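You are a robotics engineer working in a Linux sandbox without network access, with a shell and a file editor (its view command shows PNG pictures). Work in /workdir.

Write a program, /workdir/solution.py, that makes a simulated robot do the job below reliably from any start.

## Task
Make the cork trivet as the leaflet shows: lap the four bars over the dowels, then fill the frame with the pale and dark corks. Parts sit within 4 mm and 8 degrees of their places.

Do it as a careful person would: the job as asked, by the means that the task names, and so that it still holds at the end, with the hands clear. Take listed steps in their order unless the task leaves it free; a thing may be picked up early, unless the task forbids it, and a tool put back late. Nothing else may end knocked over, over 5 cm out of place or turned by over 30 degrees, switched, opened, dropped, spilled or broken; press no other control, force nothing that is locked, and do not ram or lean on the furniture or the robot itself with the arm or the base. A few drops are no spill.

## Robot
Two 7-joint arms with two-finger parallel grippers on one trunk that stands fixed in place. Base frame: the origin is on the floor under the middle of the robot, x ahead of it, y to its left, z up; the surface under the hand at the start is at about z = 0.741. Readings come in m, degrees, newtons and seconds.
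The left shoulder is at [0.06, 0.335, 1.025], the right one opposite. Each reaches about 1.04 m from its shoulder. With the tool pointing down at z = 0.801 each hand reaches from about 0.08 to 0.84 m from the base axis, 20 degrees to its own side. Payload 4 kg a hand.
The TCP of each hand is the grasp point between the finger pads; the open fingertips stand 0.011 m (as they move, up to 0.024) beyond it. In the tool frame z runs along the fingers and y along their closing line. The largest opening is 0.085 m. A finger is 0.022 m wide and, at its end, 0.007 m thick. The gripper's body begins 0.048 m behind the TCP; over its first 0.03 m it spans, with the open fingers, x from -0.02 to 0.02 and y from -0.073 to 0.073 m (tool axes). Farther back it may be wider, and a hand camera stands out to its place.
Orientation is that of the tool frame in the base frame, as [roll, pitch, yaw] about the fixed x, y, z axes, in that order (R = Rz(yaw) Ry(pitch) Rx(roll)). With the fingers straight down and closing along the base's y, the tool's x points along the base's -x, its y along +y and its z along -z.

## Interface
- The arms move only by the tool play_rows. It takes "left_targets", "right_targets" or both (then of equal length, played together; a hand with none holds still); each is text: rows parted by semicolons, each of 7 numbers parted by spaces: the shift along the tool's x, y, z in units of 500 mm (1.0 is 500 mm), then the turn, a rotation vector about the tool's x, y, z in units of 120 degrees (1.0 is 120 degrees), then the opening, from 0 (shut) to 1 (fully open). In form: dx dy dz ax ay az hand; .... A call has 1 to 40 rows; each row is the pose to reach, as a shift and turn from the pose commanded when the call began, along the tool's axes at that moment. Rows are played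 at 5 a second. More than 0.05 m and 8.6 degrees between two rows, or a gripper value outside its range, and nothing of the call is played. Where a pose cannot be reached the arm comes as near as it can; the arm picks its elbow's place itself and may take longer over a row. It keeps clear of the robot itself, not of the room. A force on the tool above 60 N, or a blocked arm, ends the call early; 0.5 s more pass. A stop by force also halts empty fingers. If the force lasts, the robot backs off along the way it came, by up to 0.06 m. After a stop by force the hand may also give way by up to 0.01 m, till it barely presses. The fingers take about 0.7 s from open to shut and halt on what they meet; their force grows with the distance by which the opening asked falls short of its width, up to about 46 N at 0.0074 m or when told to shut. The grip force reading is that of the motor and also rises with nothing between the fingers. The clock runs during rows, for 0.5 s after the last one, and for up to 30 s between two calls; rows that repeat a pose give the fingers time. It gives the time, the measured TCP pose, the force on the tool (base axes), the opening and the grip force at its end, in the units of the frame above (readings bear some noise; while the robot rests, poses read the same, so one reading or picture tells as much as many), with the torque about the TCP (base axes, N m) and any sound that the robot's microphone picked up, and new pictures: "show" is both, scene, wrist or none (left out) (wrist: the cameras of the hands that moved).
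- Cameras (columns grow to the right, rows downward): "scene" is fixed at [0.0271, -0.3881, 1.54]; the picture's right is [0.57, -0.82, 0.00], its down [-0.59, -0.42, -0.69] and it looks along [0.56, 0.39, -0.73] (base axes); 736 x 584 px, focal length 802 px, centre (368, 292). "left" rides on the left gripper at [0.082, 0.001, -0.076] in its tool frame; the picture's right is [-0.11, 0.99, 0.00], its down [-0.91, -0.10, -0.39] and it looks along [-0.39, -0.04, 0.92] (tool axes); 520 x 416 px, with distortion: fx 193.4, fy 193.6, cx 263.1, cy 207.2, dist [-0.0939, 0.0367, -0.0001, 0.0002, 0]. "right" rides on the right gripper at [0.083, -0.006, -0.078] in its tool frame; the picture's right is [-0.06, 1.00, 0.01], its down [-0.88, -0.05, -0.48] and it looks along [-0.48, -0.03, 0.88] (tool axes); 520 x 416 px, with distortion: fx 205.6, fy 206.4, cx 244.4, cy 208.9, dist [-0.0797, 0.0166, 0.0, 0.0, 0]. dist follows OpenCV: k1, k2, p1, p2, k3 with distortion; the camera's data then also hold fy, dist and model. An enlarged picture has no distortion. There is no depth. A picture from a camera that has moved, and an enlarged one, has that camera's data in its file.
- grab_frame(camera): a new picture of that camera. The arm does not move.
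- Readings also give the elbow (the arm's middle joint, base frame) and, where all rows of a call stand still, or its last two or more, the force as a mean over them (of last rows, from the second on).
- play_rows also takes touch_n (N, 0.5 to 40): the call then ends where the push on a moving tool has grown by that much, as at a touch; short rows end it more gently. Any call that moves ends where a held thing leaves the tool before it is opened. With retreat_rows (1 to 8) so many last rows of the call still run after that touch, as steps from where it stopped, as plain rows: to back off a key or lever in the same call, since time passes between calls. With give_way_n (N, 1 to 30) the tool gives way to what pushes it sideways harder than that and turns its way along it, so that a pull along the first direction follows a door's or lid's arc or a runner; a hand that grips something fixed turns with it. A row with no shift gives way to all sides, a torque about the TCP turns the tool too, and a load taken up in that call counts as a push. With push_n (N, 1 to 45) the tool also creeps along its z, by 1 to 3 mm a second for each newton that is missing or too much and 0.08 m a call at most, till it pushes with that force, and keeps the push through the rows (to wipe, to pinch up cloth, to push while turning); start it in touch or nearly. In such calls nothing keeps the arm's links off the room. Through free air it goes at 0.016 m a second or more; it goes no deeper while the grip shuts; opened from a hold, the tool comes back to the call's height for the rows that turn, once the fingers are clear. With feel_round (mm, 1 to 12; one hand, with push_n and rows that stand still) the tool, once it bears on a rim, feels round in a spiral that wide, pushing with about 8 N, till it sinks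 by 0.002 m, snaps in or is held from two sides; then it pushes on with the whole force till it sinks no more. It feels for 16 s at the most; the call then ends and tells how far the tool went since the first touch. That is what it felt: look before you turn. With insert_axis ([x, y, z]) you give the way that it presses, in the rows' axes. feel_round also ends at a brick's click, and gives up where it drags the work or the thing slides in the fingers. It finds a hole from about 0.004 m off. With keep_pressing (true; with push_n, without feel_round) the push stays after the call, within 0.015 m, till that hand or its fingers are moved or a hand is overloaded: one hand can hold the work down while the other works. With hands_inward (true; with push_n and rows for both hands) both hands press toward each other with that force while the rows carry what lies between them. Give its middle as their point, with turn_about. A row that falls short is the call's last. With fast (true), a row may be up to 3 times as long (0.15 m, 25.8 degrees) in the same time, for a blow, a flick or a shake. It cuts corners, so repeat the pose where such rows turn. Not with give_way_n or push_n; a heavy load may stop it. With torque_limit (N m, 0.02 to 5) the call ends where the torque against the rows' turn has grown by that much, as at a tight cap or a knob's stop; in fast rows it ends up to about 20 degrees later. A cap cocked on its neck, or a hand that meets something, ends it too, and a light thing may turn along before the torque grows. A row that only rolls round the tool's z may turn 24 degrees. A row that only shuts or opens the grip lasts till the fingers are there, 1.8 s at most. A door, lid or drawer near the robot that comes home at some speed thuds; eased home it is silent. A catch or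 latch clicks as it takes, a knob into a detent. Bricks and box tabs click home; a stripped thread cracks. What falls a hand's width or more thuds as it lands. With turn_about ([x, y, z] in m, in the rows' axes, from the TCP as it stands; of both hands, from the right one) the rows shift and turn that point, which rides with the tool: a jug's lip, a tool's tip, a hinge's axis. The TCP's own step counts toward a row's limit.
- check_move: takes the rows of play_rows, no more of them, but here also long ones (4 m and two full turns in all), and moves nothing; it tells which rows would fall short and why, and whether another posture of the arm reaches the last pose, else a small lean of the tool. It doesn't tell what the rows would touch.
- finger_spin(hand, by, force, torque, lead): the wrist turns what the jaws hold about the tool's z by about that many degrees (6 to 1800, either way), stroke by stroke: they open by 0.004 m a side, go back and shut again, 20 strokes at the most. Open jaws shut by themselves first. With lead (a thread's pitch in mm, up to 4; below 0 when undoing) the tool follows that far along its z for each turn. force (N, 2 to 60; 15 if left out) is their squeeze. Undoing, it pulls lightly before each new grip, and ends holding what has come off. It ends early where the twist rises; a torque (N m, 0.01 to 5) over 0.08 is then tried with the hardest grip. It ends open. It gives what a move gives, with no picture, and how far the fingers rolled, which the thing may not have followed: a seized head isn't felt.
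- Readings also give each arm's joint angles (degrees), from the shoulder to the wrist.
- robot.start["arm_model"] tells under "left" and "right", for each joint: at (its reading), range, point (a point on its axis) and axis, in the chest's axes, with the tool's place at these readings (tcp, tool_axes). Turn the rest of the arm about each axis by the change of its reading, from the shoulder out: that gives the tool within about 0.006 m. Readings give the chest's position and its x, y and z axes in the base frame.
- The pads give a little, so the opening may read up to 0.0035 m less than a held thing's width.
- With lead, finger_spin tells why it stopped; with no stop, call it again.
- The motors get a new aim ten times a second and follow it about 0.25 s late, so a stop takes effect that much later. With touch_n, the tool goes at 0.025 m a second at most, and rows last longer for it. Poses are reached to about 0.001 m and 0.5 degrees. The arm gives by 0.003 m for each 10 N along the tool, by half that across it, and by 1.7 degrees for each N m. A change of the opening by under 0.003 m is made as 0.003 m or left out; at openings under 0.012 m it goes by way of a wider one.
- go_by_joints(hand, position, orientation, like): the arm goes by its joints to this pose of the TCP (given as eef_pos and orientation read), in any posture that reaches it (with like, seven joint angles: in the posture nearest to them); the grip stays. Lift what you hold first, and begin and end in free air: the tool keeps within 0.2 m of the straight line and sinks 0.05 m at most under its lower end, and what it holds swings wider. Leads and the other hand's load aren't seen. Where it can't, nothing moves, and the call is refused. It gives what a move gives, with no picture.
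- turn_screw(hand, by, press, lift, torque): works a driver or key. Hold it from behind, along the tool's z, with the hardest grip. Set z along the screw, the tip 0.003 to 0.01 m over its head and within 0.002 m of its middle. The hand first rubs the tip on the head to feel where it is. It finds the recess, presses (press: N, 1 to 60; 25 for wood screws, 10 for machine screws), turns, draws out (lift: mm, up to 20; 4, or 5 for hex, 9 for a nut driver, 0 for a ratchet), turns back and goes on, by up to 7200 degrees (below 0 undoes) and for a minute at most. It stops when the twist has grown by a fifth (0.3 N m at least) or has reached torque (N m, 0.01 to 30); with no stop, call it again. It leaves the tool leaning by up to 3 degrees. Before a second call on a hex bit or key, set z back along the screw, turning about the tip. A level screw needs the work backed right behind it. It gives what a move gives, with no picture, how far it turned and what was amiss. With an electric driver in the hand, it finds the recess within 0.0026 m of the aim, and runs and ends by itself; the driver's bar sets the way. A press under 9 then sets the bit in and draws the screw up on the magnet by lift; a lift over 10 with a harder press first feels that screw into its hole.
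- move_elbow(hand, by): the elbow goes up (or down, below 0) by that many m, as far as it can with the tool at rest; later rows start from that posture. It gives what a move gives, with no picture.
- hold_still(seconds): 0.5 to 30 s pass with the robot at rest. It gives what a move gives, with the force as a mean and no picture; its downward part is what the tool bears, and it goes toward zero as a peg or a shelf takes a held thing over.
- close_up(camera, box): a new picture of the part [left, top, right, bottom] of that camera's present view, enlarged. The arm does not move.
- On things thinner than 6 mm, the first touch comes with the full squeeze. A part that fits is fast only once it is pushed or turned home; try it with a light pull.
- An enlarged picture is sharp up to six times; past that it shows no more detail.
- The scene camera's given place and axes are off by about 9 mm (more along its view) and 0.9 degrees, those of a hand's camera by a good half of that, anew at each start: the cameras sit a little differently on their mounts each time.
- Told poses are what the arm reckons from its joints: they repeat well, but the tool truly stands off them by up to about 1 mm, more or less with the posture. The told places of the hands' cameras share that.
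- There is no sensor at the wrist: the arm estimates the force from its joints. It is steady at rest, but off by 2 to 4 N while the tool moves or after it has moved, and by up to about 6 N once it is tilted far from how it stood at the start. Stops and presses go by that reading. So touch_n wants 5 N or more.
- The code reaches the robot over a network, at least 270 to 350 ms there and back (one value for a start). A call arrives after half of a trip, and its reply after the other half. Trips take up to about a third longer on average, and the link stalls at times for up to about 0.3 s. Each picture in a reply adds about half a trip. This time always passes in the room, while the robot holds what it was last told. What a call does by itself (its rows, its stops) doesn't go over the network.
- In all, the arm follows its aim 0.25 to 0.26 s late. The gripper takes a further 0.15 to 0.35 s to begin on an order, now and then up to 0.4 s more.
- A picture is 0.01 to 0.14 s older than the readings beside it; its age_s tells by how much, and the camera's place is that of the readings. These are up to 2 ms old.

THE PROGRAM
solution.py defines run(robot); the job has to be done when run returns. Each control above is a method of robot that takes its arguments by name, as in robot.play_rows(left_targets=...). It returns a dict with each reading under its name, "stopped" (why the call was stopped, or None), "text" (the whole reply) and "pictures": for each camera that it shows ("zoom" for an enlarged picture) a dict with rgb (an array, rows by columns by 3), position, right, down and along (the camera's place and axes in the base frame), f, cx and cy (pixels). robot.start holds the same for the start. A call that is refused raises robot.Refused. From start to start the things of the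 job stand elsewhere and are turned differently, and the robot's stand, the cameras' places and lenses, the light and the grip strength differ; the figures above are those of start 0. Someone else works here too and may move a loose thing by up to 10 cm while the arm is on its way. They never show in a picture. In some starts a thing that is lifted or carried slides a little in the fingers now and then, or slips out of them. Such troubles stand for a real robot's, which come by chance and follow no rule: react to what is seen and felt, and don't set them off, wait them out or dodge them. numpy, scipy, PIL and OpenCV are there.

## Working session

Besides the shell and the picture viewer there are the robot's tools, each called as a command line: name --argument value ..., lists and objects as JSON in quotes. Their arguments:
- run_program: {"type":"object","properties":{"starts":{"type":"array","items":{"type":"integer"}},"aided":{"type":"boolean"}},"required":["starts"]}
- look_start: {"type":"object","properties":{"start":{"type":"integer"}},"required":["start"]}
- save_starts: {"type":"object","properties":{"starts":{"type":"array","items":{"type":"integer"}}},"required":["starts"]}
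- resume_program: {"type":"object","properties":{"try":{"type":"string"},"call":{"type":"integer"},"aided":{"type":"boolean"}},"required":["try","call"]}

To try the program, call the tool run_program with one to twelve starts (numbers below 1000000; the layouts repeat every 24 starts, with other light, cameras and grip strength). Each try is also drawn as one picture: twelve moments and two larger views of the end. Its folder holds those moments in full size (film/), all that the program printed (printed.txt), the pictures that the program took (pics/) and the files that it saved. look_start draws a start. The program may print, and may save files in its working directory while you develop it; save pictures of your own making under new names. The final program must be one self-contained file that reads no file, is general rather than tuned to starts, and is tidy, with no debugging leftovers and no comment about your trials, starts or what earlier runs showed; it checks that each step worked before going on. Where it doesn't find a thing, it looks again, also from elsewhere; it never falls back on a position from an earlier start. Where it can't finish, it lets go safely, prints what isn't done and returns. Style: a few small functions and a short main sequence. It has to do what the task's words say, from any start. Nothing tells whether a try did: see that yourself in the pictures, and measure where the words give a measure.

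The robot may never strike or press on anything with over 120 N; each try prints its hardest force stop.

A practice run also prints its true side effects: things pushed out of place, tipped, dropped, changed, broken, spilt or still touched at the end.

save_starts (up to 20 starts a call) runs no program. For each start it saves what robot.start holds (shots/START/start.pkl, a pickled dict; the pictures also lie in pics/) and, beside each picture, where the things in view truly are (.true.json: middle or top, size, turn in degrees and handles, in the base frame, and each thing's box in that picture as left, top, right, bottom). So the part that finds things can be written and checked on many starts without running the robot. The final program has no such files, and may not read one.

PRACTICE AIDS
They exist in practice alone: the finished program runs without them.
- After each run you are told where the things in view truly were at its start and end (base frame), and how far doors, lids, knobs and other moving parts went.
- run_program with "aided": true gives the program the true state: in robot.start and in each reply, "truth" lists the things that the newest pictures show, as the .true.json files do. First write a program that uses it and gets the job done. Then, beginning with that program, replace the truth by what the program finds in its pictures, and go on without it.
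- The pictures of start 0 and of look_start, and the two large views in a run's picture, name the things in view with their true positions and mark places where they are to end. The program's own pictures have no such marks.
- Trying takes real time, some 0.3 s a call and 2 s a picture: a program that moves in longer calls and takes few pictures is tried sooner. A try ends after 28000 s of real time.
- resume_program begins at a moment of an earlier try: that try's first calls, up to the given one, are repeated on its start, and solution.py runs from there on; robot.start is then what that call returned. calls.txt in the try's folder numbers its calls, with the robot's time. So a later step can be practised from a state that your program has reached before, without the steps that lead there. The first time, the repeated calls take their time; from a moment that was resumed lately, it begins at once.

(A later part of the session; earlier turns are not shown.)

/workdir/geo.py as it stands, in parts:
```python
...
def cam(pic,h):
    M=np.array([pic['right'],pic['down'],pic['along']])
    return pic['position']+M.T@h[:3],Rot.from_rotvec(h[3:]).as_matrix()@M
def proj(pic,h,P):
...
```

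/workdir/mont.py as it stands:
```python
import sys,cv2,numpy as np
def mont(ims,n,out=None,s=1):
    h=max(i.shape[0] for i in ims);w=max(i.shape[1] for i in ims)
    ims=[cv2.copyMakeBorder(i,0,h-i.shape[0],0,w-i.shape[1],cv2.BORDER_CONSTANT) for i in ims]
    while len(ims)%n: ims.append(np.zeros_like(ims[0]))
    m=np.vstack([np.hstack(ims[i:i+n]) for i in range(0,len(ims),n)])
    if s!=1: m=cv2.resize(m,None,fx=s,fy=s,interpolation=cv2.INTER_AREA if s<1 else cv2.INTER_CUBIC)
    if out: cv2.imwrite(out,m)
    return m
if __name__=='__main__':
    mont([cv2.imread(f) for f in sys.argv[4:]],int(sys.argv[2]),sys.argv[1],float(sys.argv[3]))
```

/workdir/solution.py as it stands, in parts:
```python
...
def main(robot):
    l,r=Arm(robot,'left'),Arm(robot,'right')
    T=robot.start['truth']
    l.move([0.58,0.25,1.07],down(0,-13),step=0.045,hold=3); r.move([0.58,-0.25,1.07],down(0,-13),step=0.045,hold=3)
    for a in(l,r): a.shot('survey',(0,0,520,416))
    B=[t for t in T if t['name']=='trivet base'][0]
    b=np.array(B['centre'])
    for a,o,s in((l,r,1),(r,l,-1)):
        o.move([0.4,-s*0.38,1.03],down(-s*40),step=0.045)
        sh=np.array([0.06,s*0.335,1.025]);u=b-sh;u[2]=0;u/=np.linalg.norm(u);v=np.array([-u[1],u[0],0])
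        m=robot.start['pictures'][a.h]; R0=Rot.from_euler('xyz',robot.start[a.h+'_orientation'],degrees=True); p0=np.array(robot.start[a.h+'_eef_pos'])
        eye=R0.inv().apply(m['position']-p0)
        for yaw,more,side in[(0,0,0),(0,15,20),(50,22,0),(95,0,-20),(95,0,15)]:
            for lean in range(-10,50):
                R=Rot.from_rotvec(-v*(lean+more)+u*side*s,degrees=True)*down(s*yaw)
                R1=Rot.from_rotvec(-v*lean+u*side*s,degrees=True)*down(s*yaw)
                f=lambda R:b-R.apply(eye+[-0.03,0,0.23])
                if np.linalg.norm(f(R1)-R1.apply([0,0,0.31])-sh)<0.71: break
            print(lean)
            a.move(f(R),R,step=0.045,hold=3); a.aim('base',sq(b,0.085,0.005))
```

View /workdir/tmp/m1.png

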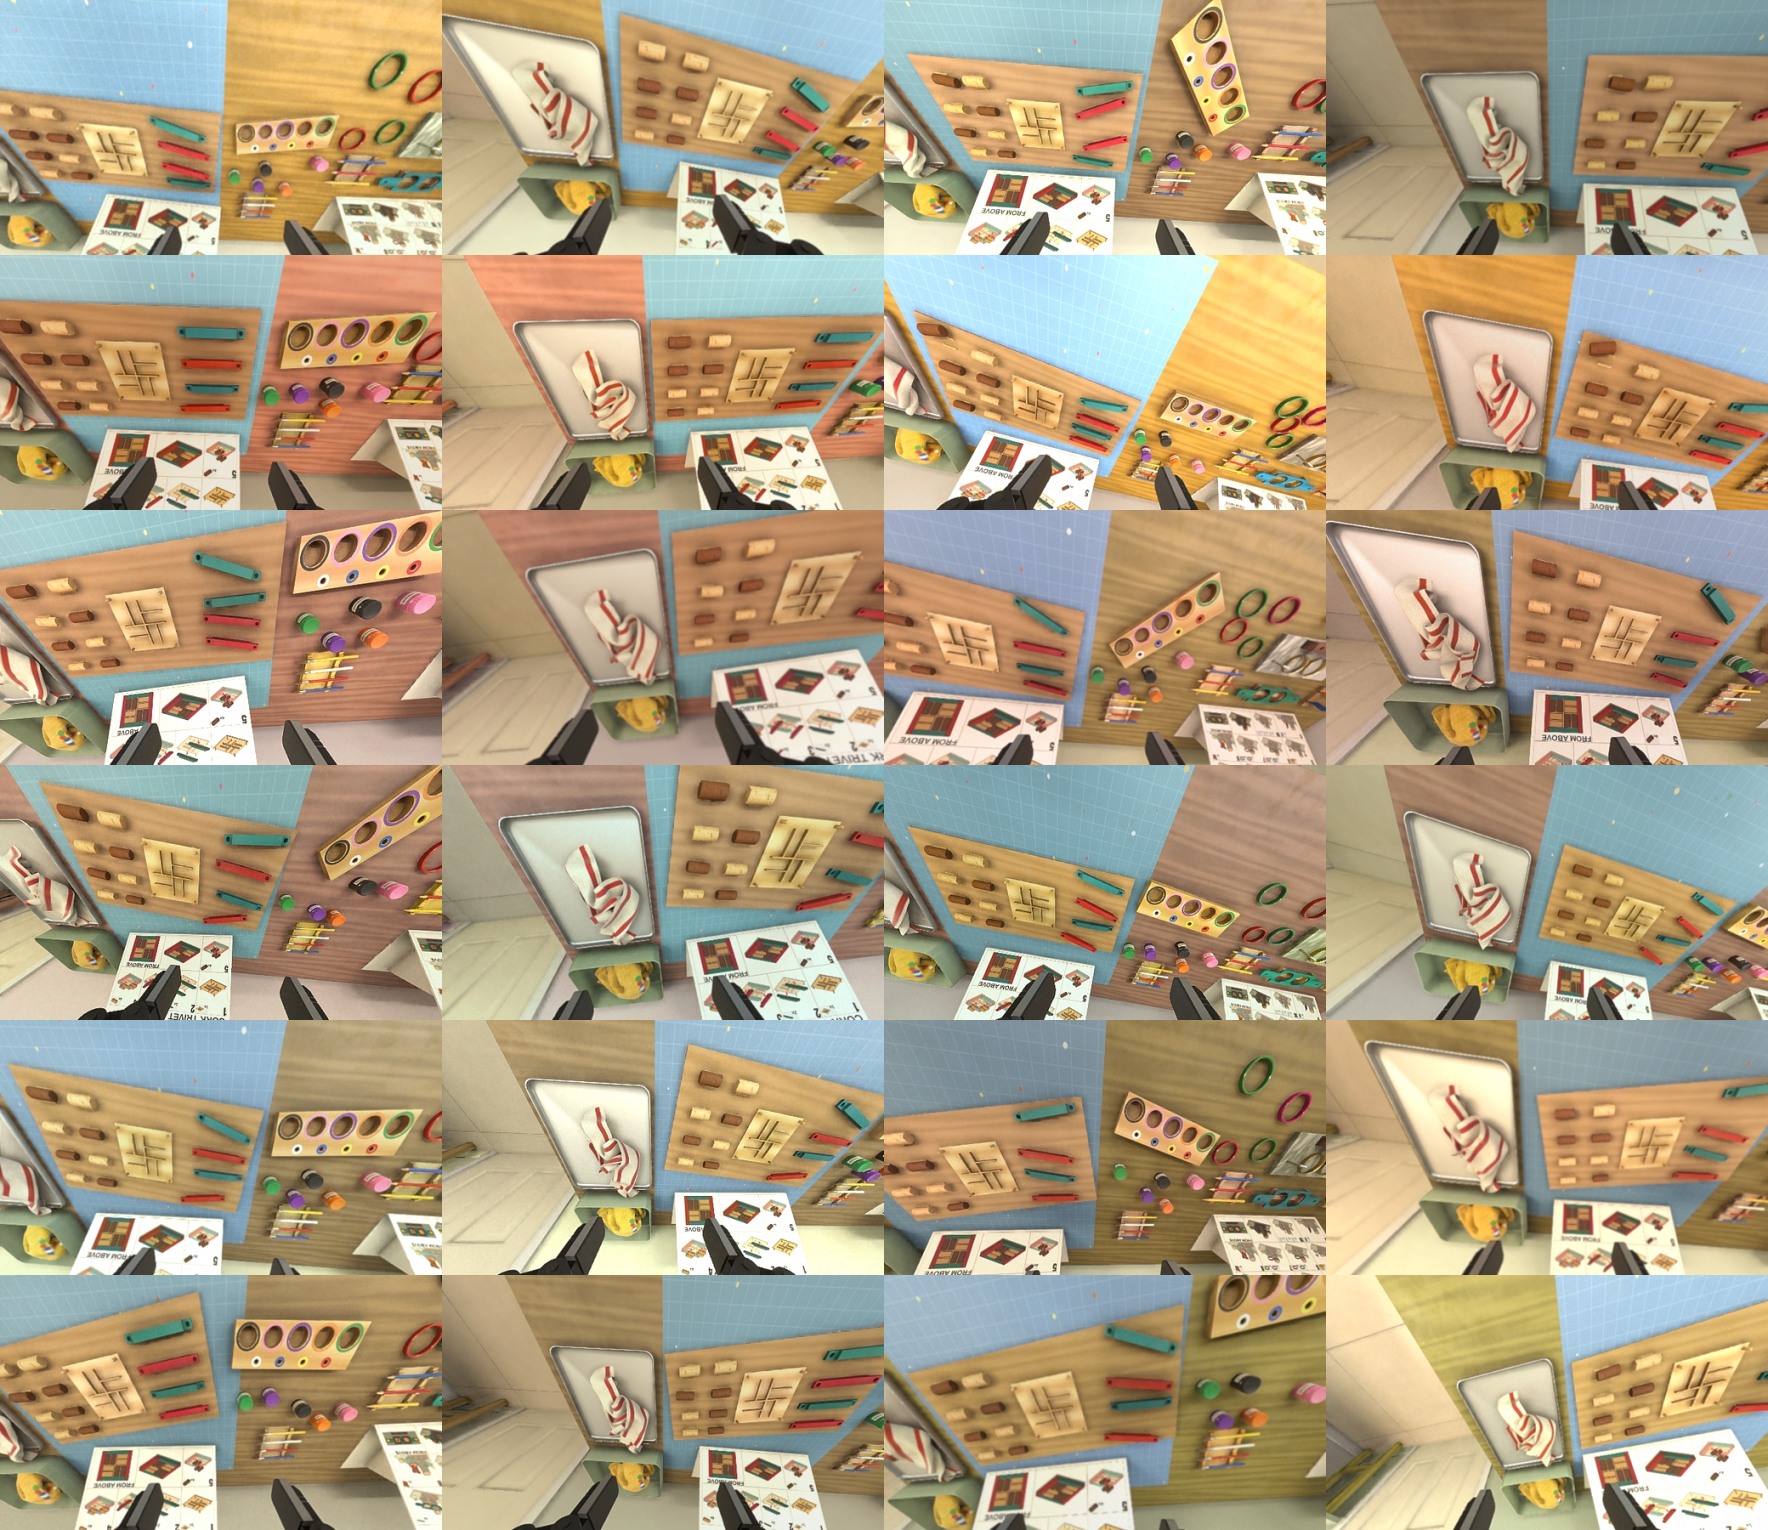

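View /workdir/tmp/m2.png

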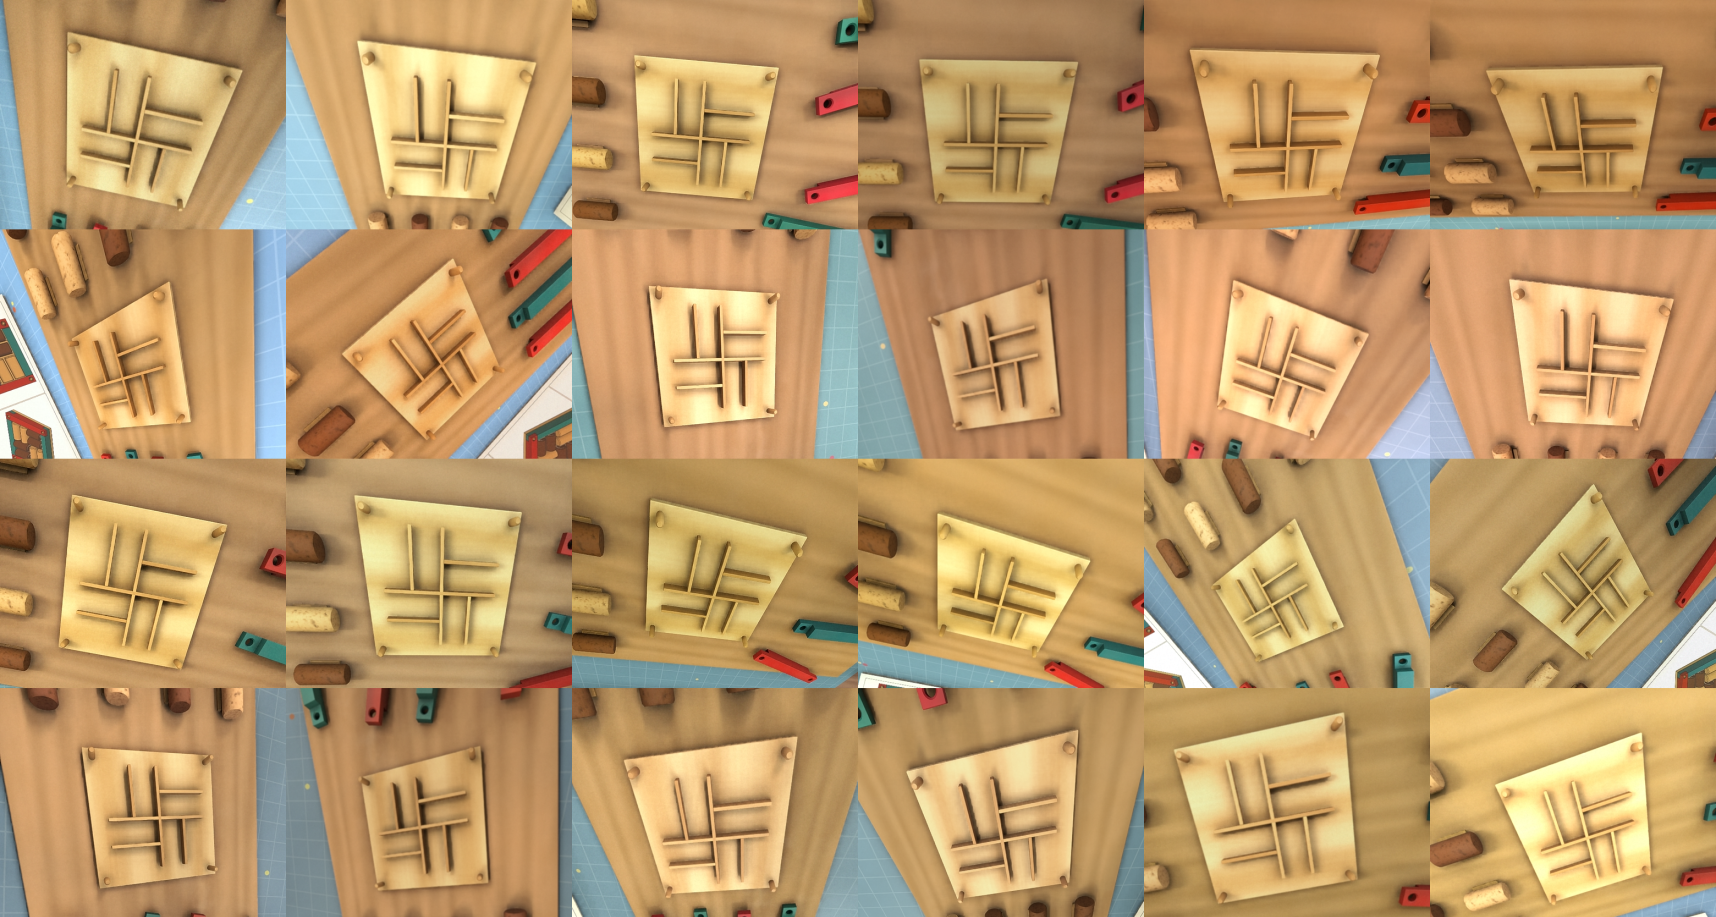

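```bash
cd /workdir; mkdir -p src; cat > src/a_shapes.py <<'E'
import itertools

import cv2
import numpy as np
from scipy.spatial.transform import Rotation

MM = 0.001
DEG = np.pi / 180

# The kit's measures at its middle size. Its true size is measured at each start.
SIDE, PLATE = 133.0 * MM, 5.0 * MM
BAR, LAP, HOLE = 16.0 * MM, 16.3 * MM, 4.0 * MM
RIB, RIB_TOP, RIB_END = 2.8 * MM, 9.2 * MM, 50.3 * MM
DOWEL, DOWEL_TOP = 2.8 * MM, 17.0 * MM
CORK, CORK_LENGTH = 22.2 * MM, 46.3 * MM
BARS, CORKS = ("teal", "red"), ("pale", "dark")


# ---------------------------------------------------------------- poses and shapes

def frame(shift=(0, 0, 0), turn=(0, 0, 0)):
    """A 4 x 4 pose from a shift and a rotation vector."""
    pose = np.eye(4)
    pose[:3, :3] = cv2.Rodrigues(np.array(turn, float))[0]
    pose[:3, 3] = shift
    return pose


def spin(axis, angle):
    return frame(turn=np.eye(3)["xyz".index(axis)] * angle)


def apply(pose, points):
    return np.asarray(points) @ pose[:3, :3].T + pose[:3, 3]


def inverse(pose):
    return np.linalg.inv(pose)


def turn_of(pose):
    return Rotation.from_matrix(pose[:3, :3]).as_rotvec()


def yaw_of(pose):
    return np.arctan2(pose[1, 0], pose[0, 0])


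def length(vectors):
    return np.linalg.norm(vectors, axis=-1)


class Shape:
    """Boxes (low corner, high corner), rods (middle, axis, radius, half length)
    and the rims of holes (middle, radius)."""

    def __init__(self, boxes=(), rods=(), holes=(), size=1.0):
        self.boxes = np.reshape(boxes, (-1, 2, 3)) * size
        self.rods = [(np.array(at) * size, np.roll(np.eye(3), -axis, 0), r * size, half * size)
                     for at, axis, r, half in rods]
        self.holes = [(np.array(at) * size, r * size) for at, r in holes]
        axes, middles, halves = [], [], []
        for low, high in self.boxes:
            pick = [0, 1, 2, 2, 2, 2, 2]
            axes.append(np.eye(3)[pick])
            middles.append((low + high)[pick] / 2)
            halves.append((high - low)[pick] / 2)
        for at, (along, u, v), r, half in self.rods:
            axes.append([along] + [u * np.cos(a) + v * np.sin(a) for a in np.arange(6) * 30 * DEG])
            middles.append(axes[-1] @ at)
            halves.append([half] + [0.97 * r] * 6)
        self.axes, self.middles, self.halves = map(np.array, (axes, middles, halves))
        self.creases = self._creases()

    def _across(self, points):
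        return np.tensordot(points, self.axes, (-1, -1)) - self.middles

    def gap(self, points):
        """About how far each point lies outside the shape."""
        return (np.abs(self._across(points)) - self.halves).max(-1).min(-1)

    def hides(self, points, eye, margin=-0.03 * MM):
        start = self._across(points)
        way = self._across(eye) - start + 1e-12
        half = np.sign(way) * (self.halves + margin)
        enter, leave = ((-half - start) / way).max(-1), ((half - start) / way).min(-1)
        return ((enter < leave) & (leave > 0) & (enter < 1)).any(-1)

    def _creases(self):
        """Points on the sharp outer edges, each with its edge's direction."""
        found = []
        for (low, high), axis in itertools.product(self.boxes, range(3)):
            along, u, v = np.roll(np.eye(3), -axis, 0)
            half = (high - low) / 2
            count = int(np.clip(half[axis] / (2.5 * MM), 3, 20)) if half[axis] > 2 * MM else 1
            steps = ((np.arange(count) + 0.5) * 2 / count - 1)[:, None] * along
            for a, b in itertools.product((u, -u), (v, -v)):
                points = (low + high) / 2 + (steps + a + b) * half
                free = (self.gap(points + (a - b) * MM / 2) > 0) & (self.gap(points + (b - a) * MM / 2) > 0)
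                found += [(p, along) for p in points[free]]
        rims = [(at, np.eye(3)[0], np.eye(3)[1], r, 12) for at, r in self.holes]
        rims += [(at + end * (half - 0.35 * MM) * along, u, v, r - 0.35 * MM, 28)
                 for at, (along, u, v), r, half in self.rods if r > 5 * MM for end in (-1, 1)]
        for at, u, v, r, count in rims:
            for a in np.arange(count) * 2 * np.pi / count:
                found.append((at + r * (u * np.cos(a) + v * np.sin(a)), v * np.cos(a) - u * np.sin(a)))
        return np.array(found).reshape(-1, 2, 3)

    def edges(self, eye):
        """The edge points that an eye sees, and their directions."""
        found = [self.creases]
        for at, (along, u, v), r, half in self.rods:
            a, b = (eye - at) @ u, (eye - at) @ v
            steps = np.linspace(-0.85, 0.85, 14 if r > 5 * MM else 3)[:, None] * half * along
            for side in (-1, 1):
                angle = np.arctan2(b, a) + side * np.arccos(min(1, r / np.hypot(a, b)))
                points = at + steps + r * (u * np.cos(angle) + v * np.sin(angle))
                found.append(np.stack([points, np.tile(along, (len(points), 1))], 1))
        points, directions = np.concatenate(found).transpose(1, 0, 2)
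        seen = ~self.hides(points, eye, -0.5 * MM if not len(self.boxes) else -0.03 * MM)
        return points[seen], directions[seen]


def kit_shapes(size):
    """The base (origin on its plate), the bars (along x) and the corks (along y)."""
    s, w, t, hole = SIDE / 2, BAR / 2, RIB / 2, (SIDE - BAR) / 2
    mid = (t + s - BAR) / 2
    boxes = [((-s, -s, -PLATE), (s, s, 0)),
             ((-RIB_END, -t, 0), (RIB_END, t, RIB_TOP)), ((-t, -RIB_END, 0), (t, RIB_END, RIB_TOP))]
    for quarter in range(4):
        corners = apply(spin("z", quarter * 90 * DEG), [(t, mid - t, 0), (RIB_END, mid + t, RIB_TOP)])
        boxes.append((corners.min(0), corners.max(0)))
    dowels = [((x, y, DOWEL_TOP / 2), 2, DOWEL, DOWEL_TOP / 2) for x in (-hole, hole) for y in (-hole, hole)]
    body = ((LAP - s, -w, -w), (s - LAP, w, w))
    shapes = {"base": Shape(boxes, dowels, size=size)}
    for kind, low in zip(BARS, (-w, 0)):
        laps = [((x, -w, low), (x + LAP, w, low + w)) for x in (-s, s - LAP)]
        holes = [((x, 0, z), HOLE) for x in (-hole, hole) for z in (low, low + w)]
        shapes[kind] = Shape([body] + laps, holes=holes, size=size)
    for kind in CORKS:
        shapes[kind] = Shape(rods=[((0, 0, 0), 1, CORK / 2, CORK_LENGTH / 2)], size=size)
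    return shapes


def finger_reach(opening):
    """How far the fingertips stand beyond the TCP; they swing on 57.5 mm links."""
    return np.sqrt(0.0575 ** 2 - (opening / 2 - 0.0055) ** 2) - 0.033


def gripper_shape(opening):
    tip, y = finger_reach(opening), opening / 2
    boxes = [((-0.02, -0.075, -0.14), (0.02, 0.075, -0.045))]
    for x, inner, outer, front, back in ((0.011, y, y + 0.0075, tip, tip - 0.04),
                                         (0.011, y, y + 0.016, tip - 0.017, tip - 0.04),
                                         (0.018, y, y + 0.03, tip - 0.036, -0.05)):
        boxes += [((-x, inner, back), (x, outer, front)), ((-x, -outer, back), (x, -inner, front))]
    return Shape(boxes)
E
cat > src/b_vision.py <<'E'


# ---------------------------------------------------------------- measuring in pictures

class View:
    """An enlarged (so undistorted) picture with its camera's pose."""

    def __init__(self, picture, mount_error=np.eye(4)):
        self.told = camera_pose(picture)
        self.pose = self.told @ mount_error
        self.f = picture["f"]
        self.centre = np.array([picture["cx"], picture["cy"]]) - 0.5
        self.image = cv2.GaussianBlur(picture["rgb"].astype(np.float32), (0, 0), 0.7)
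        self.blockers = []

    @property
    def eye(self):
        return self.pose[:3, 3]

    def project(self, points, pose=None):
        pose = self.pose if pose is None else pose
        local = (points - pose[:3, 3]) @ pose[:3, :3]
        return local[..., :2] / np.maximum(local[..., 2:], 0.01) * self.f + self.centre

    def shows(self, points, blockers=()):
        pixels = self.project(points)
        seen = ((pixels > 4) & (pixels < np.array(self.image.shape[1::-1]) - 5)).all(-1)
        for shape, pose in [*self.blockers, *blockers]:
            back = inverse(pose)
            seen &= ~shape.hides(apply(back, points), apply(back, self.eye), 0.4 * MM)
        return seen

    def from_above(self, middle, span, step):
        """The level plane through middle as a map, with the place of each of its pixels."""
        axes = [np.arange(-int(s / step), int(s / step) + 1) * step for s in np.broadcast_to(span, 2)]
        x, y = np.meshgrid(*axes, indexing="ij")
        places = np.stack([x, y, 0 * x], -1) + middle
        blur = step * self.f / length(self.eye - middle) / 2.5
        return sample(cv2.GaussianBlur(self.image, (0, 0), blur), self.project(places)), places


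def camera_pose(picture):
    pose = frame(picture["position"])
    axes = np.array([picture["right"], picture["down"], picture["along"]]).T
    pose[:3, :3] = Rotation.from_matrix(axes).as_matrix()
    return pose


def sample(image, pixels):
    return cv2.remap(image, pixels.astype(np.float32), None, cv2.INTER_LINEAR, borderMode=cv2.BORDER_REPLICATE)


def match_edges(view, shape, pose, reach, blockers=()):
    """Pairs the shape's visible edge points with picture edges within about reach.
    Gives the points, the pixels found, the edges' normals and the edges' strengths."""
    points, directions = shape.edges(apply(inverse(pose), view.eye))
    seen = view.shows(apply(pose, points), blockers)
    points, directions = points[seen], directions[seen]
    if len(points) < 8:
        return np.zeros((0, 3)), np.zeros((0, 2)), np.zeros((0, 2)), np.zeros(0)
    pixels = view.project(apply(pose, points))
    along = view.project(apply(pose, points + MM * directions)) - pixels
    along /= length(along)[:, None] + 1e-9
    normals = along[:, ::-1] * (1, -1)
    width = max(1.2, reach * view.f / length(view.eye - pose[:3, 3]))
    steps = np.arange(-int(5 * width) - 3, int(5 * width) + 4) / 2
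    line = pixels[:, None] + steps[:, None] * normals[:, None]
    profile = np.mean([sample(view.image, line + k * along[:, None]) for k in (-2, -1, 0, 1, 2)], 0)
    slope = length(profile[:, 2:] - profile[:, :-2])
    before, here, after = slope[:, :-2], slope[:, 1:-1], slope[:, 2:]
    strength = here ** 2 / (here ** 2 + 6.0 ** 2) * ((here >= before) & (here > after))
    best = np.argmax(strength * here ** 0.3 * np.exp(-0.5 * (steps[2:-2] / width) ** 2), 1)
    before, here, after, strength = (a[np.arange(len(best)), best] for a in (before, here, after, strength))
    offset = steps[2:-2][best] + np.clip((after - before) / (4 * (2 * here - before - after) + 1e-6), -0.25, 0.25)
    return points, pixels + offset[:, None] * normals, normals, strength


def solve(misses, weights, x, doubt, tolerance):
    """Robust least squares for x, which is expected within doubt of zero."""
    for _ in range(4):
        miss = misses(x)
        slopes = np.array([misses(x + 1e-5 * e) - miss for e in np.eye(len(x))]).T * (doubt / 1e-5)
        weighted = slopes.T * (weights / (1 + (miss / tolerance) ** 2) ** 2 / (1 + tolerance) ** 2)
        x = x - doubt * np.linalg.solve(weighted @ slopes + np.eye(len(x)), weighted @ miss + x / doubt)
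    return x


def fit(view, shape, guess, doubt, blockers=(), reaches=(2.5, 1.5, 1, 0.6, 0.6)):
    """Moves the shape onto the picture's edges. doubt: how far (mm, degrees) it may be off
    along and about its own axes. Gives its pose and the share of its edges that were found."""
    doubt = np.maximum(doubt, 1e-3) * np.repeat([MM, DEG], 3)
    pixel = length(view.eye - guess[:3, 3]) / view.f
    x = np.zeros(6)
    for reach in reaches:
        pose = guess @ frame(x[:3], x[3:])
        points, found, normals, strength = match_edges(view, shape, pose, reach * MM, blockers)

        def misses(x):
            return ((view.project(apply(guess @ frame(x[:3], x[3:]), points)) - found) * normals).sum(1)

        tolerance = max(1.0, 1.2 * reach * MM / pixel)
        x = solve(misses, strength, x, doubt, tolerance)
    hits = strength * np.exp(-0.5 * (misses(x) / max(0.9, 0.45 * MM / pixel)) ** 2)
    return guess @ frame(x[:3], x[3:]), hits.sum() / max(len(hits), 25)


def edge_field(top):
    """A map's edges by direction (of the doubled angle), each about as strong as any other."""
    gx, gy = (cv2.Sobel(top, -1, a, 1 - a) / 8 for a in (0, 1))
    power = (gx ** 2 + gy ** 2).sum(-1) + 5.0 ** 2
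    field = np.dstack([(gx ** 2 - gy ** 2).sum(-1) / power, 2 * (gx * gy).sum(-1) / power])
    return cv2.GaussianBlur(field, (0, 0), 0.8)


def peaks(scores, places, count, apart):
    """The best (score, layer, place) of a stack of score maps, no two nearer than apart."""
    best, layers, found = np.max(scores, 0), np.argmax(scores, 0), []
    for _ in range(count):
        at = np.unravel_index(best.argmax(), best.shape)
        found.append((best[at], layers[at], places[at]))
        best[length(places - places[at]) < apart] = -9
    return found


def search(view, shape, guess, span, yaws, zooms=(1,), step=1.5 * MM, count=1, blockers=()):
    """Slides and turns the shape over the level plane through guess; gives the best poses.
    A zoom stands for a shape that is nearer or larger than thought."""
    middle = guess[:3, 3]
    radius = 1.45 * (np.abs(shape.middles) + shape.halves).max() * max(zooms) + 10 * MM
    top, places = view.from_above(middle, np.add(span, radius), step)
    field, half, scores, tried = edge_field(top), int(radius / step), [], []
    for yaw in yaws:
        pose = frame(middle) @ spin("z", yaw) @ frame(-middle) @ guess
        points, directions = shape.edges(apply(inverse(pose), view.eye))
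        seen = view.shows(apply(pose, points), blockers) if blockers else slice(None)
        rays = [apply(pose, p[seen]) - view.eye for p in (points, points + MM * directions)]
        flat, ahead = (view.eye - middle + ray * (middle - view.eye)[2] / ray[:, 2:] for ray in rays)
        angle = 2 * np.arctan2((ahead - flat)[:, 1], (ahead - flat)[:, 0])
        for zoom in zooms:
            kernel = np.zeros((2 * half + 1, 2 * half + 1, 2), np.float32)
            cells = np.clip(np.round(flat[:, :2] * zoom / step).astype(int) + half, 0, 2 * half)
            np.add.at(kernel, tuple(cells.T), -np.c_[np.cos(angle), np.sin(angle)] / max(len(angle), 25))
            scores.append(cv2.matchTemplate(field, kernel, cv2.TM_CCORR))
            tried.append((pose, zoom))
    found = []
    for _, layer, place in peaks(scores, places[half:-half, half:-half], count, radius / 3):
        pose, zoom = tried[layer]
        found.append(frame(view.eye + (place - view.eye) / zoom - middle) @ pose)
    return found


def calibrate(views, guesses):
    """From views of the base: the error of the camera's mount, the base's pose, the kit's size
    and the share of edges found in the worst view."""
    shape, first = kit_shapes(1.0)["base"], guesses[0]
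    doubt = np.r_[[8 * MM] * 3, [1 * DEG] * 3, [30 * MM] * 3, 5 * DEG, 0.08]

    def unpack(x):
        return frame(x[:3], x[3:6]), first @ frame(x[6:9], (0, 0, x[9])), 1 + x[10]

    def misses(x):
        mount, base, size = unpack(x)
        return [((view.project(apply(base, points * size), view.told @ mount) - found) * normals).sum(1)
                for view, (points, found, normals, _) in zip(views, pairs)]

    x = np.zeros(11)
    for tolerance in (200, 20, 4, 2, 1.5, 1.5):
        pairs = [match_edges(view, shape, pose, 0.7 * MM) for view, pose in zip(views, guesses)]
        x = solve(lambda x: np.concatenate(misses(x)), np.concatenate([p[3] for p in pairs]), x, doubt, tolerance)
        mount, base, size = unpack(x)
        if tolerance < 10:
            guesses = [view.pose @ inverse(view.told @ mount) @ base @ np.diag([size, size, size, 1]) for view in views]
    worst = min(np.sum(p[3] * (np.abs(m) < 2)) / max(len(m), 25) for p, m in zip(pairs, misses(x)))
    return mount, base, size, worst
E
cat > lib.py <<'E'
import glob,pickle,time
exec(''.join(open(f).read() for f in sorted(glob.glob('/workdir/src/[ab]_*.py'))))
from mont import mont
np.set_printoptions(suppress=True,precision=2,linewidth=170)
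def draw(view,items,k=2,blockers=()):
    im=cv2.resize(np.clip(view.image,0,255).astype('u1')[...,::-1],None,fx=k,fy=k,interpolation=cv2.INTER_CUBIC)
    for i,(shape,pose) in enumerate(items):
        p,_=shape.edges(apply(inverse(pose),view.eye));p=apply(pose,p);p=p[view.shows(p,blockers)]
        for u in view.project(p): cv2.circle(im,tuple((((u+.5)*k-.5)*16).astype(int)),16,[(255,0,0),(0,255,0),(255,0,255),(0,0,0)][i%4],-1,cv2.LINE_AA,4)
    return im
def tool_of(e):
    T=np.eye(4);T[:3,:3]=e['R'];T[:3,3]=e['p'];return T
def truth_base(S):
    return [t for e in S for t in (e['truth'] or []) if t['name']=='trivet base'][0]
E
cat > t_cal.py <<'E'
from lib import *
sh=kit_shapes(1)['base'];CAL={}
for s in range(24,36):
    S=pickle.load(open(f'runs/006_start{s}/log.pkl','rb'));B=truth_base(S);b=np.array(B['centre']);b[2]=B['foot_top_z'][0]+PLATE*B['size'][0]/SIDE
    for h,k0,sv in(('left',2,0),('right',7,1)):
        t=time.time()
        v=View(S[sv]['pic'])
        c=search(v,sh,frame((0.64,0,0.752)),(0.22,0.3),np.arange(-45,45,3)*DEG,np.arange(0.85,1.16,0.04),2.5*MM,3)
        c=[fit(v,sh,g,(5,5,15,0,0,3)) for g in c]
        sc=np.round([q[1] for q in c],2);g=max(c,key=lambda q:q[1])[0];t1=time.time()-t
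        V=[View(e['pic']) for e in S[k0:k0+5]];G=[];sup=[]
        for v in V:
            g0=frame((*g[:2,3],0.752))@spin('z',yaw_of(g))
            q=search(v,sh,g0,0.04,np.arange(-3,4,1.5)*DEG,np.arange(0.82,1.2,0.025))[0]
            q,u=fit(v,sh,q,(3,3,8,1,1,2));G.append(q);sup.append(u)
        G[0]=G[0]@spin('x',0)
        lvl=frame(G[0][:3,3])@spin('z',yaw_of(G[0]))
        V0=[V[0]]+V[1:]
        m,base,size,worst=calibrate(V,[fit(V[0],sh,lvl,(3,3,8,0,0,2))[0]]+G[1:])
        CAL[s,h]=(m,base,size)
        cam=inverse(tool_of(S[sv]))@camera_pose(S[sv]['pic'])
        print(s,h[0],sc,'sup %.2f'%min(sup),'err',(base[:3,3]-b)*1e3,'yaw %.1f'%(yaw_of(base)/DEG-90-B['yaw']),'L %.1f/%d'%(size*SIDE*1e3,B['size'][0]*1e3),'w %.2f'%worst,'m',m[:3,3]*1e3,'cam',(cam[:3,3]*1e3).round(),'%.0f'%(np.arcsin(-cam[0,2])/DEG),'f %.0f'%S[sv]['pic']['f'],'%.1f %.1fs'%(t1,time.time()-t))
pickle.dump(CAL,open('tmp/cal.pkl','wb'))
E
python3 t_cal.py
```

```text
24 l [0.76 0.46 0.37] sup 0.85 err [0.38 0.58 0.69] yaw 0.2 L 140.1/142 w 0.91 m [-2.66  1.87  3.2 ] cam [ 82.   5. -80.] 24 f 167 1.5 3.6s
24 r [0.6  0.4  0.46] sup 0.84 err [-0.78  0.13  2.  ] yaw 1.0 L 145.3/142 w 0.88 m [-2.36  7.45 -1.59] cam [ 80.   2. -80.] 29 f 164 1.6 3.8s
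25 l [0.8  0.36 0.43] sup 0.86 err [ 0.3  -0.17  0.9 ] yaw -0.3 L 131.5/129 w 0.94 m [ 5.51  0.73 -2.99] cam [ 84.  -5. -74.] 26 f 169 1.7 4.1s
25 r [0.74 0.5  0.39] sup 0.82 err [ 0.06 -0.37  0.28] yaw -0.2 L 128.0/129 w 0.88 m [ 1.34 -3.95  1.67] cam [ 82.   0. -81.] 28 f 188 1.9 4.1s
26 l [0.77 0.39 0.37] sup 0.86 err [ 0.97 -0.54  1.75] yaw -0.2 L 137.1/140 w 0.93 m [0.99 3.33 2.84] cam [ 78.   1. -75.] 28 f 180 1.7 4.1s
26 r [0.78 0.32 0.49] sup 0.85 err [0.39 0.18 0.53] yaw -0.2 L 138.8/140 w 0.91 m [ 3.78  1.07 -3.57] cam [ 76.   3. -77.] 27 f 177 1.8 3.9s
27 l [0.81 0.43 0.34] sup 0.90 err [ 0.51 -0.15  1.85] yaw 0.0 L 137.4/138 w 0.94 m [ 0.29  2.74 -4.18] cam [ 79.   3. -75.] 28 f 172 1.6 3.8s
27 r [0.78 0.45 0.38] sup 0.82 err [ 0.29 -0.29  1.31] yaw -0.1 L 138.0/138 w 0.91 m [ 8.13  0.74 -4.01] cam [ 80.   0. -79.] 23 f 194 1.7 4.0s
28 l [0.67 0.47 0.49] sup 0.89 err [ 0.92 -0.58 -0.12] yaw -0.4 L 128.0/126 w 0.95 m [ 1.89  3.67 -2.22] cam [ 79.   4. -77.] 28 f 192 1.8 4.3s
28 r [0.7  0.49 0.44] sup 0.81 err [-0.34 -0.51  0.8 ] yaw -0.3 L 126.0/126 w 0.88 m [ 6.35  3.01 -0.11] cam [ 77.   5. -75.] 30 f 186 1.8 4.1s
29 l [0.75 0.39 0.37] sup 0.68 err [ 0.19  0.67 -0.01] yaw 0.5 L 128.7/128 w 0.92 m [-2.71 -1.73 -2.93] cam [ 81.   5. -78.] 25 f 181 1.9 4.1s
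29 r [0.77 0.5  0.31] sup 0.88 err [ 0.14  0.38 -0.95] yaw 0.3 L 136.8/128 w 0.95 m [3.86 5.21 0.89] cam [ 83.   4. -74.] 25 f 183 1.6 3.8s
30 l [0.7  0.52 0.53] sup 0.87 err [-0.14  0.09  0.84] yaw 0.5 L 141.4/142 w 0.94 m [-0.92 -1.6   1.41] cam [ 77.  -5. -75.] 28 f 153 1.7 3.8s
30 r [0.8  0.48 0.39] sup 0.88 err [-0.91  0.54  0.95] yaw 0.4 L 141.7/142 w 0.92 m [2.41 0.44 3.64] cam [ 85.   1. -78.] 27 f 190 1.6 3.6s
31 l [0.81 0.44 0.39] sup 0.85 err [-0.85  0.75  1.09] yaw 0.6 L 127.7/125 w 0.95 m [-0.02  7.34 -1.14] cam [ 84.   1. -76.] 26 f 179 1.6 3.6s
31 r [0.8  0.43 0.46] sup 0.84 err [-0.87  1.3   1.05] yaw 0.5 L 124.0/125 w 0.93 m [ 2.24 -0.29 -1.98] cam [ 83.   2. -76.] 23 f 173 1.6 3.7s
32 l [0.79 0.4  0.38] sup 0.86 err [-0.55 -0.74 -0.16] yaw -0.4 L 136.8/132 w 0.89 m [ 1.54  1.51 -3.45] cam [ 81.   2. -80.] 22 f 175 1.6 3.8s
32 r [0.84 0.36 0.57] sup 0.58 err [ 0.81 -0.47  0.43] yaw 0.1 L 135.3/132 w 0.95 m [ 4.98  7.45 -5.69] cam [ 83.  -5. -74.] 29 f 159 1.6 3.6s
33 l [0.79 0.36 0.39] sup 0.69 err [0.15 0.51 0.2 ] yaw 0.6 L 129.2/125 w 0.93 m [-0.97  0.67  2.05] cam [ 87.   1. -80.] 22 f 178 1.4 3.4s
33 r [0.75 0.32 0.27] sup 0.79 err [-0.21  0.69 -0.31] yaw 0.5 L 129.1/125 w 0.85 m [ 0.91 -2.03 -5.51] cam [ 87.   1. -81.] 26 f 180 1.6 3.9s
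34 l [0.79 0.47 0.43] sup 0.57 err [ 1.51 -0.15 -2.8 ] yaw 0.1 L 133.9/137 w 0.57 m [-3.86 -2.52  8.32] cam [ 83.   3. -79.] 29 f 180 1.6 3.8s
34 r [0.79 0.54 0.47] sup 0.85 err [ 0.22 -0.31  0.3 ] yaw -0.1 L 139.1/137 w 0.94 m [ 0.46  0.08 -3.86] cam [ 79.   2. -75.] 29 f 157 1.6 3.7s
35 l [0.74 0.38 0.37] sup 0.80 err [-0.93 -1.02  0.11] yaw -0.3 L 145.4/137 w 0.87 m [ 8.15 -1.99 -3.01] cam [ 80.   1. -79.] 23 f 193 1.7 3.8s
35 r [0.71 0.34 0.41] sup 0.82 err [ 0.5  -0.1   0.57] yaw -0.2 L 136.3/137 w 0.92 m [-2.13 -2.39  2.34] cam [ 82.   2. -78.] 30 f 177 1.6 3.8s
```

```bash
cd /workdir; cat > t_cal.py <<'E'
from lib import *
import sys
sh=kit_shapes(1)['base'];CAL={}
def fingers(w):
    t=finger_reach(w);y=w/2
    return Shape([((-0.011,y,t-0.0375),(0.011,y+0.007,t)),((-0.011,-y-0.007,t-0.0375),(0.011,-y,t))])
ims=[];F=[]
for s in range(24,36):
    S=pickle.load(open(f'runs/006_start{s}/log.pkl','rb'));B=truth_base(S);b=np.array(B['centre']);b[2]=B['foot_top_z'][0]+PLATE*B['size'][0]/SIDE
    for h,k0,sv in(('left',2,0),('right',7,1)):
        V=[View(e['pic']) for e in S[k0:k0+5]+[S[sv]]];G=[];sup=[]
        for v in V:
            g0=frame((*b[:2],0.752))@spin('z',(B['yaw']+90)*DEG)
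            c=search(v,sh,g0,0.04,np.arange(-3,4,1.5)*DEG,np.arange(0.82,1.2,0.025),count=2)
            q,u=max((fit(v,sh,q,(3,3,8,0,0,2)) for q in c),key=lambda a:a[1]);G.append(q);sup.append(u)
        m,base,size,worst=calibrate(V,G)
        CAL[s,h]=(m,base,size)
        v=View(S[sv]['pic'],m);T=tool_of(S[sv]);fs=fingers(0.085)
        f,u=fit(v,fs,T,(3,3,3,0,0,0),reaches=(1.5,1,.6,.6));d=(inverse(T)@f)[:3,3]*1e3;F.append(d)
        if len(ims)<6: ims.append(draw(v,[(fs,f)],3)[560:960,400:1200])
        print(s,h[0],'sup %.2f'%min(sup),'err',(base[:3,3]-b)*1e3,'yaw %.1f'%(yaw_of(base)/DEG-90-B['yaw']),'L %.1f/%d'%(size*SIDE*1e3,B['size'][0]*1e3),'w %.2f'%worst,'fing',d,'%.2f'%u)
print(np.mean(F,0),np.std(F,0))
mont(ims,2,'tmp/m1.png',0.8)
pickle.dump(CAL,open('tmp/cal.pkl','wb'))
E
python3 t_cal.py
```

```text
24 l sup 0.75 err [0.39 0.59 0.61] yaw 0.2 L 141.9/142 w 0.91 fing [0.25 0.4  0.71] 0.65
24 r sup 0.76 err [-0.81  0.19  1.95] yaw 0.0 L 143.3/142 w 0.91 fing [ 0.47 -0.47 -2.69] 0.59
25 l sup 0.80 err [ 0.3  -0.17  0.98] yaw -0.3 L 129.5/129 w 0.94 fing [ 0.17  0.27 -0.35] 0.75
25 r sup 0.66 err [ 0.07 -0.37  0.18] yaw -0.4 L 129.6/129 w 0.88 fing [ 0.19  0.03 -0.49] 0.66
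26 l sup 0.77 err [ 0.99 -0.54  1.59] yaw -0.0 L 140.1/140 w 0.93 fing [-0.23  0.02  0.25] 0.70
26 r sup 0.77 err [0.4  0.18 0.48] yaw 0.1 L 140.3/140 w 0.91 fing [ 0.22 -0.28 -0.26] 0.64
27 l sup 0.81 err [ 0.52 -0.15  1.83] yaw -0.0 L 137.7/138 w 0.94 fing [0.06 0.52 0.29] 0.74
27 r sup 0.76 err [ 0.29 -0.29  1.33] yaw -0.1 L 137.6/138 w 0.90 fing [-0.11  0.7  -0.09] 0.67
28 l sup 0.69 err [ 0.9  -0.59 -0.02] yaw -0.3 L 125.1/126 w 0.95 fing [ 0.18 -0.49  0.83] 0.70
28 r sup 0.62 err [-0.34 -0.51  0.82] yaw -0.1 L 125.8/126 w 0.88 fing [ 0.35 -0.37 -1.59] 0.53
29 l sup 0.75 err [0.2  0.66 0.04] yaw 0.3 L 127.3/128 w 0.92 fing [-0.1   0.25  0.21] 0.68
29 r sup 0.80 err [ 0.17  0.44 -0.58] yaw 0.3 L 127.4/128 w 0.94 fing [0.27 0.37 0.33] 0.56
30 l sup 0.82 err [-0.13  0.09  0.82] yaw 0.2 L 141.6/142 w 0.94 fing [ 0.09  0.15 -0.27] 0.76
30 r sup 0.80 err [-0.89  0.54  0.87] yaw 0.1 L 141.9/142 w 0.93 fing [ 0.67 -0.29 -1.03] 0.73
31 l sup 0.81 err [-0.82  0.74  1.16] yaw 0.4 L 125.2/125 w 0.95 fing [-0.15  0.76 -0.5 ] 0.76
31 r sup 0.80 err [-0.88  1.31  1.  ] yaw 0.4 L 124.8/125 w 0.93 fing [0.3  0.42 0.86] 0.71
32 l sup 0.79 err [-0.53 -0.73  0.01] yaw -0.1 L 132.0/132 w 0.89 fing [ 0.94 -0.04 -0.57] 0.72
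32 r sup 0.71 err [ 0.78 -0.47  0.56] yaw 0.0 L 132.5/132 w 0.95 fing [ 0.07  0.24 -1.64] 0.75
33 l sup 0.80 err [0.17 0.51 0.35] yaw 0.4 L 125.9/125 w 0.92 fing [ 0.1   0.23 -1.45] 0.71
33 r sup 0.65 err [-0.18  0.69 -0.13] yaw 0.6 L 124.8/125 w 0.84 fing [-0.09  0.33  0.23] 0.65
34 l sup 0.69 err [-0.73  0.52  1.34] yaw 0.2 L 135.7/137 w 0.92 fing [-0.4   0.37  1.2 ] 0.68
34 r sup 0.71 err [ 0.21 -0.31  0.39] yaw -0.2 L 136.6/137 w 0.94 fing [ 0.39 -0.42 -0.14] 0.73
35 l sup 0.74 err [-0.88 -1.02  0.43] yaw -0.1 L 138.2/137 w 0.87 fing [-0.52  0.02 -1.89] 0.64
35 r sup 0.73 err [ 0.5 -0.1  0.5] yaw -0.2 L 137.7/137 w 0.92 fing [ 0.01  0.11 -0.65] 0.70
[ 0.13  0.12 -0.36] [0.31 0.35 0.94]
```

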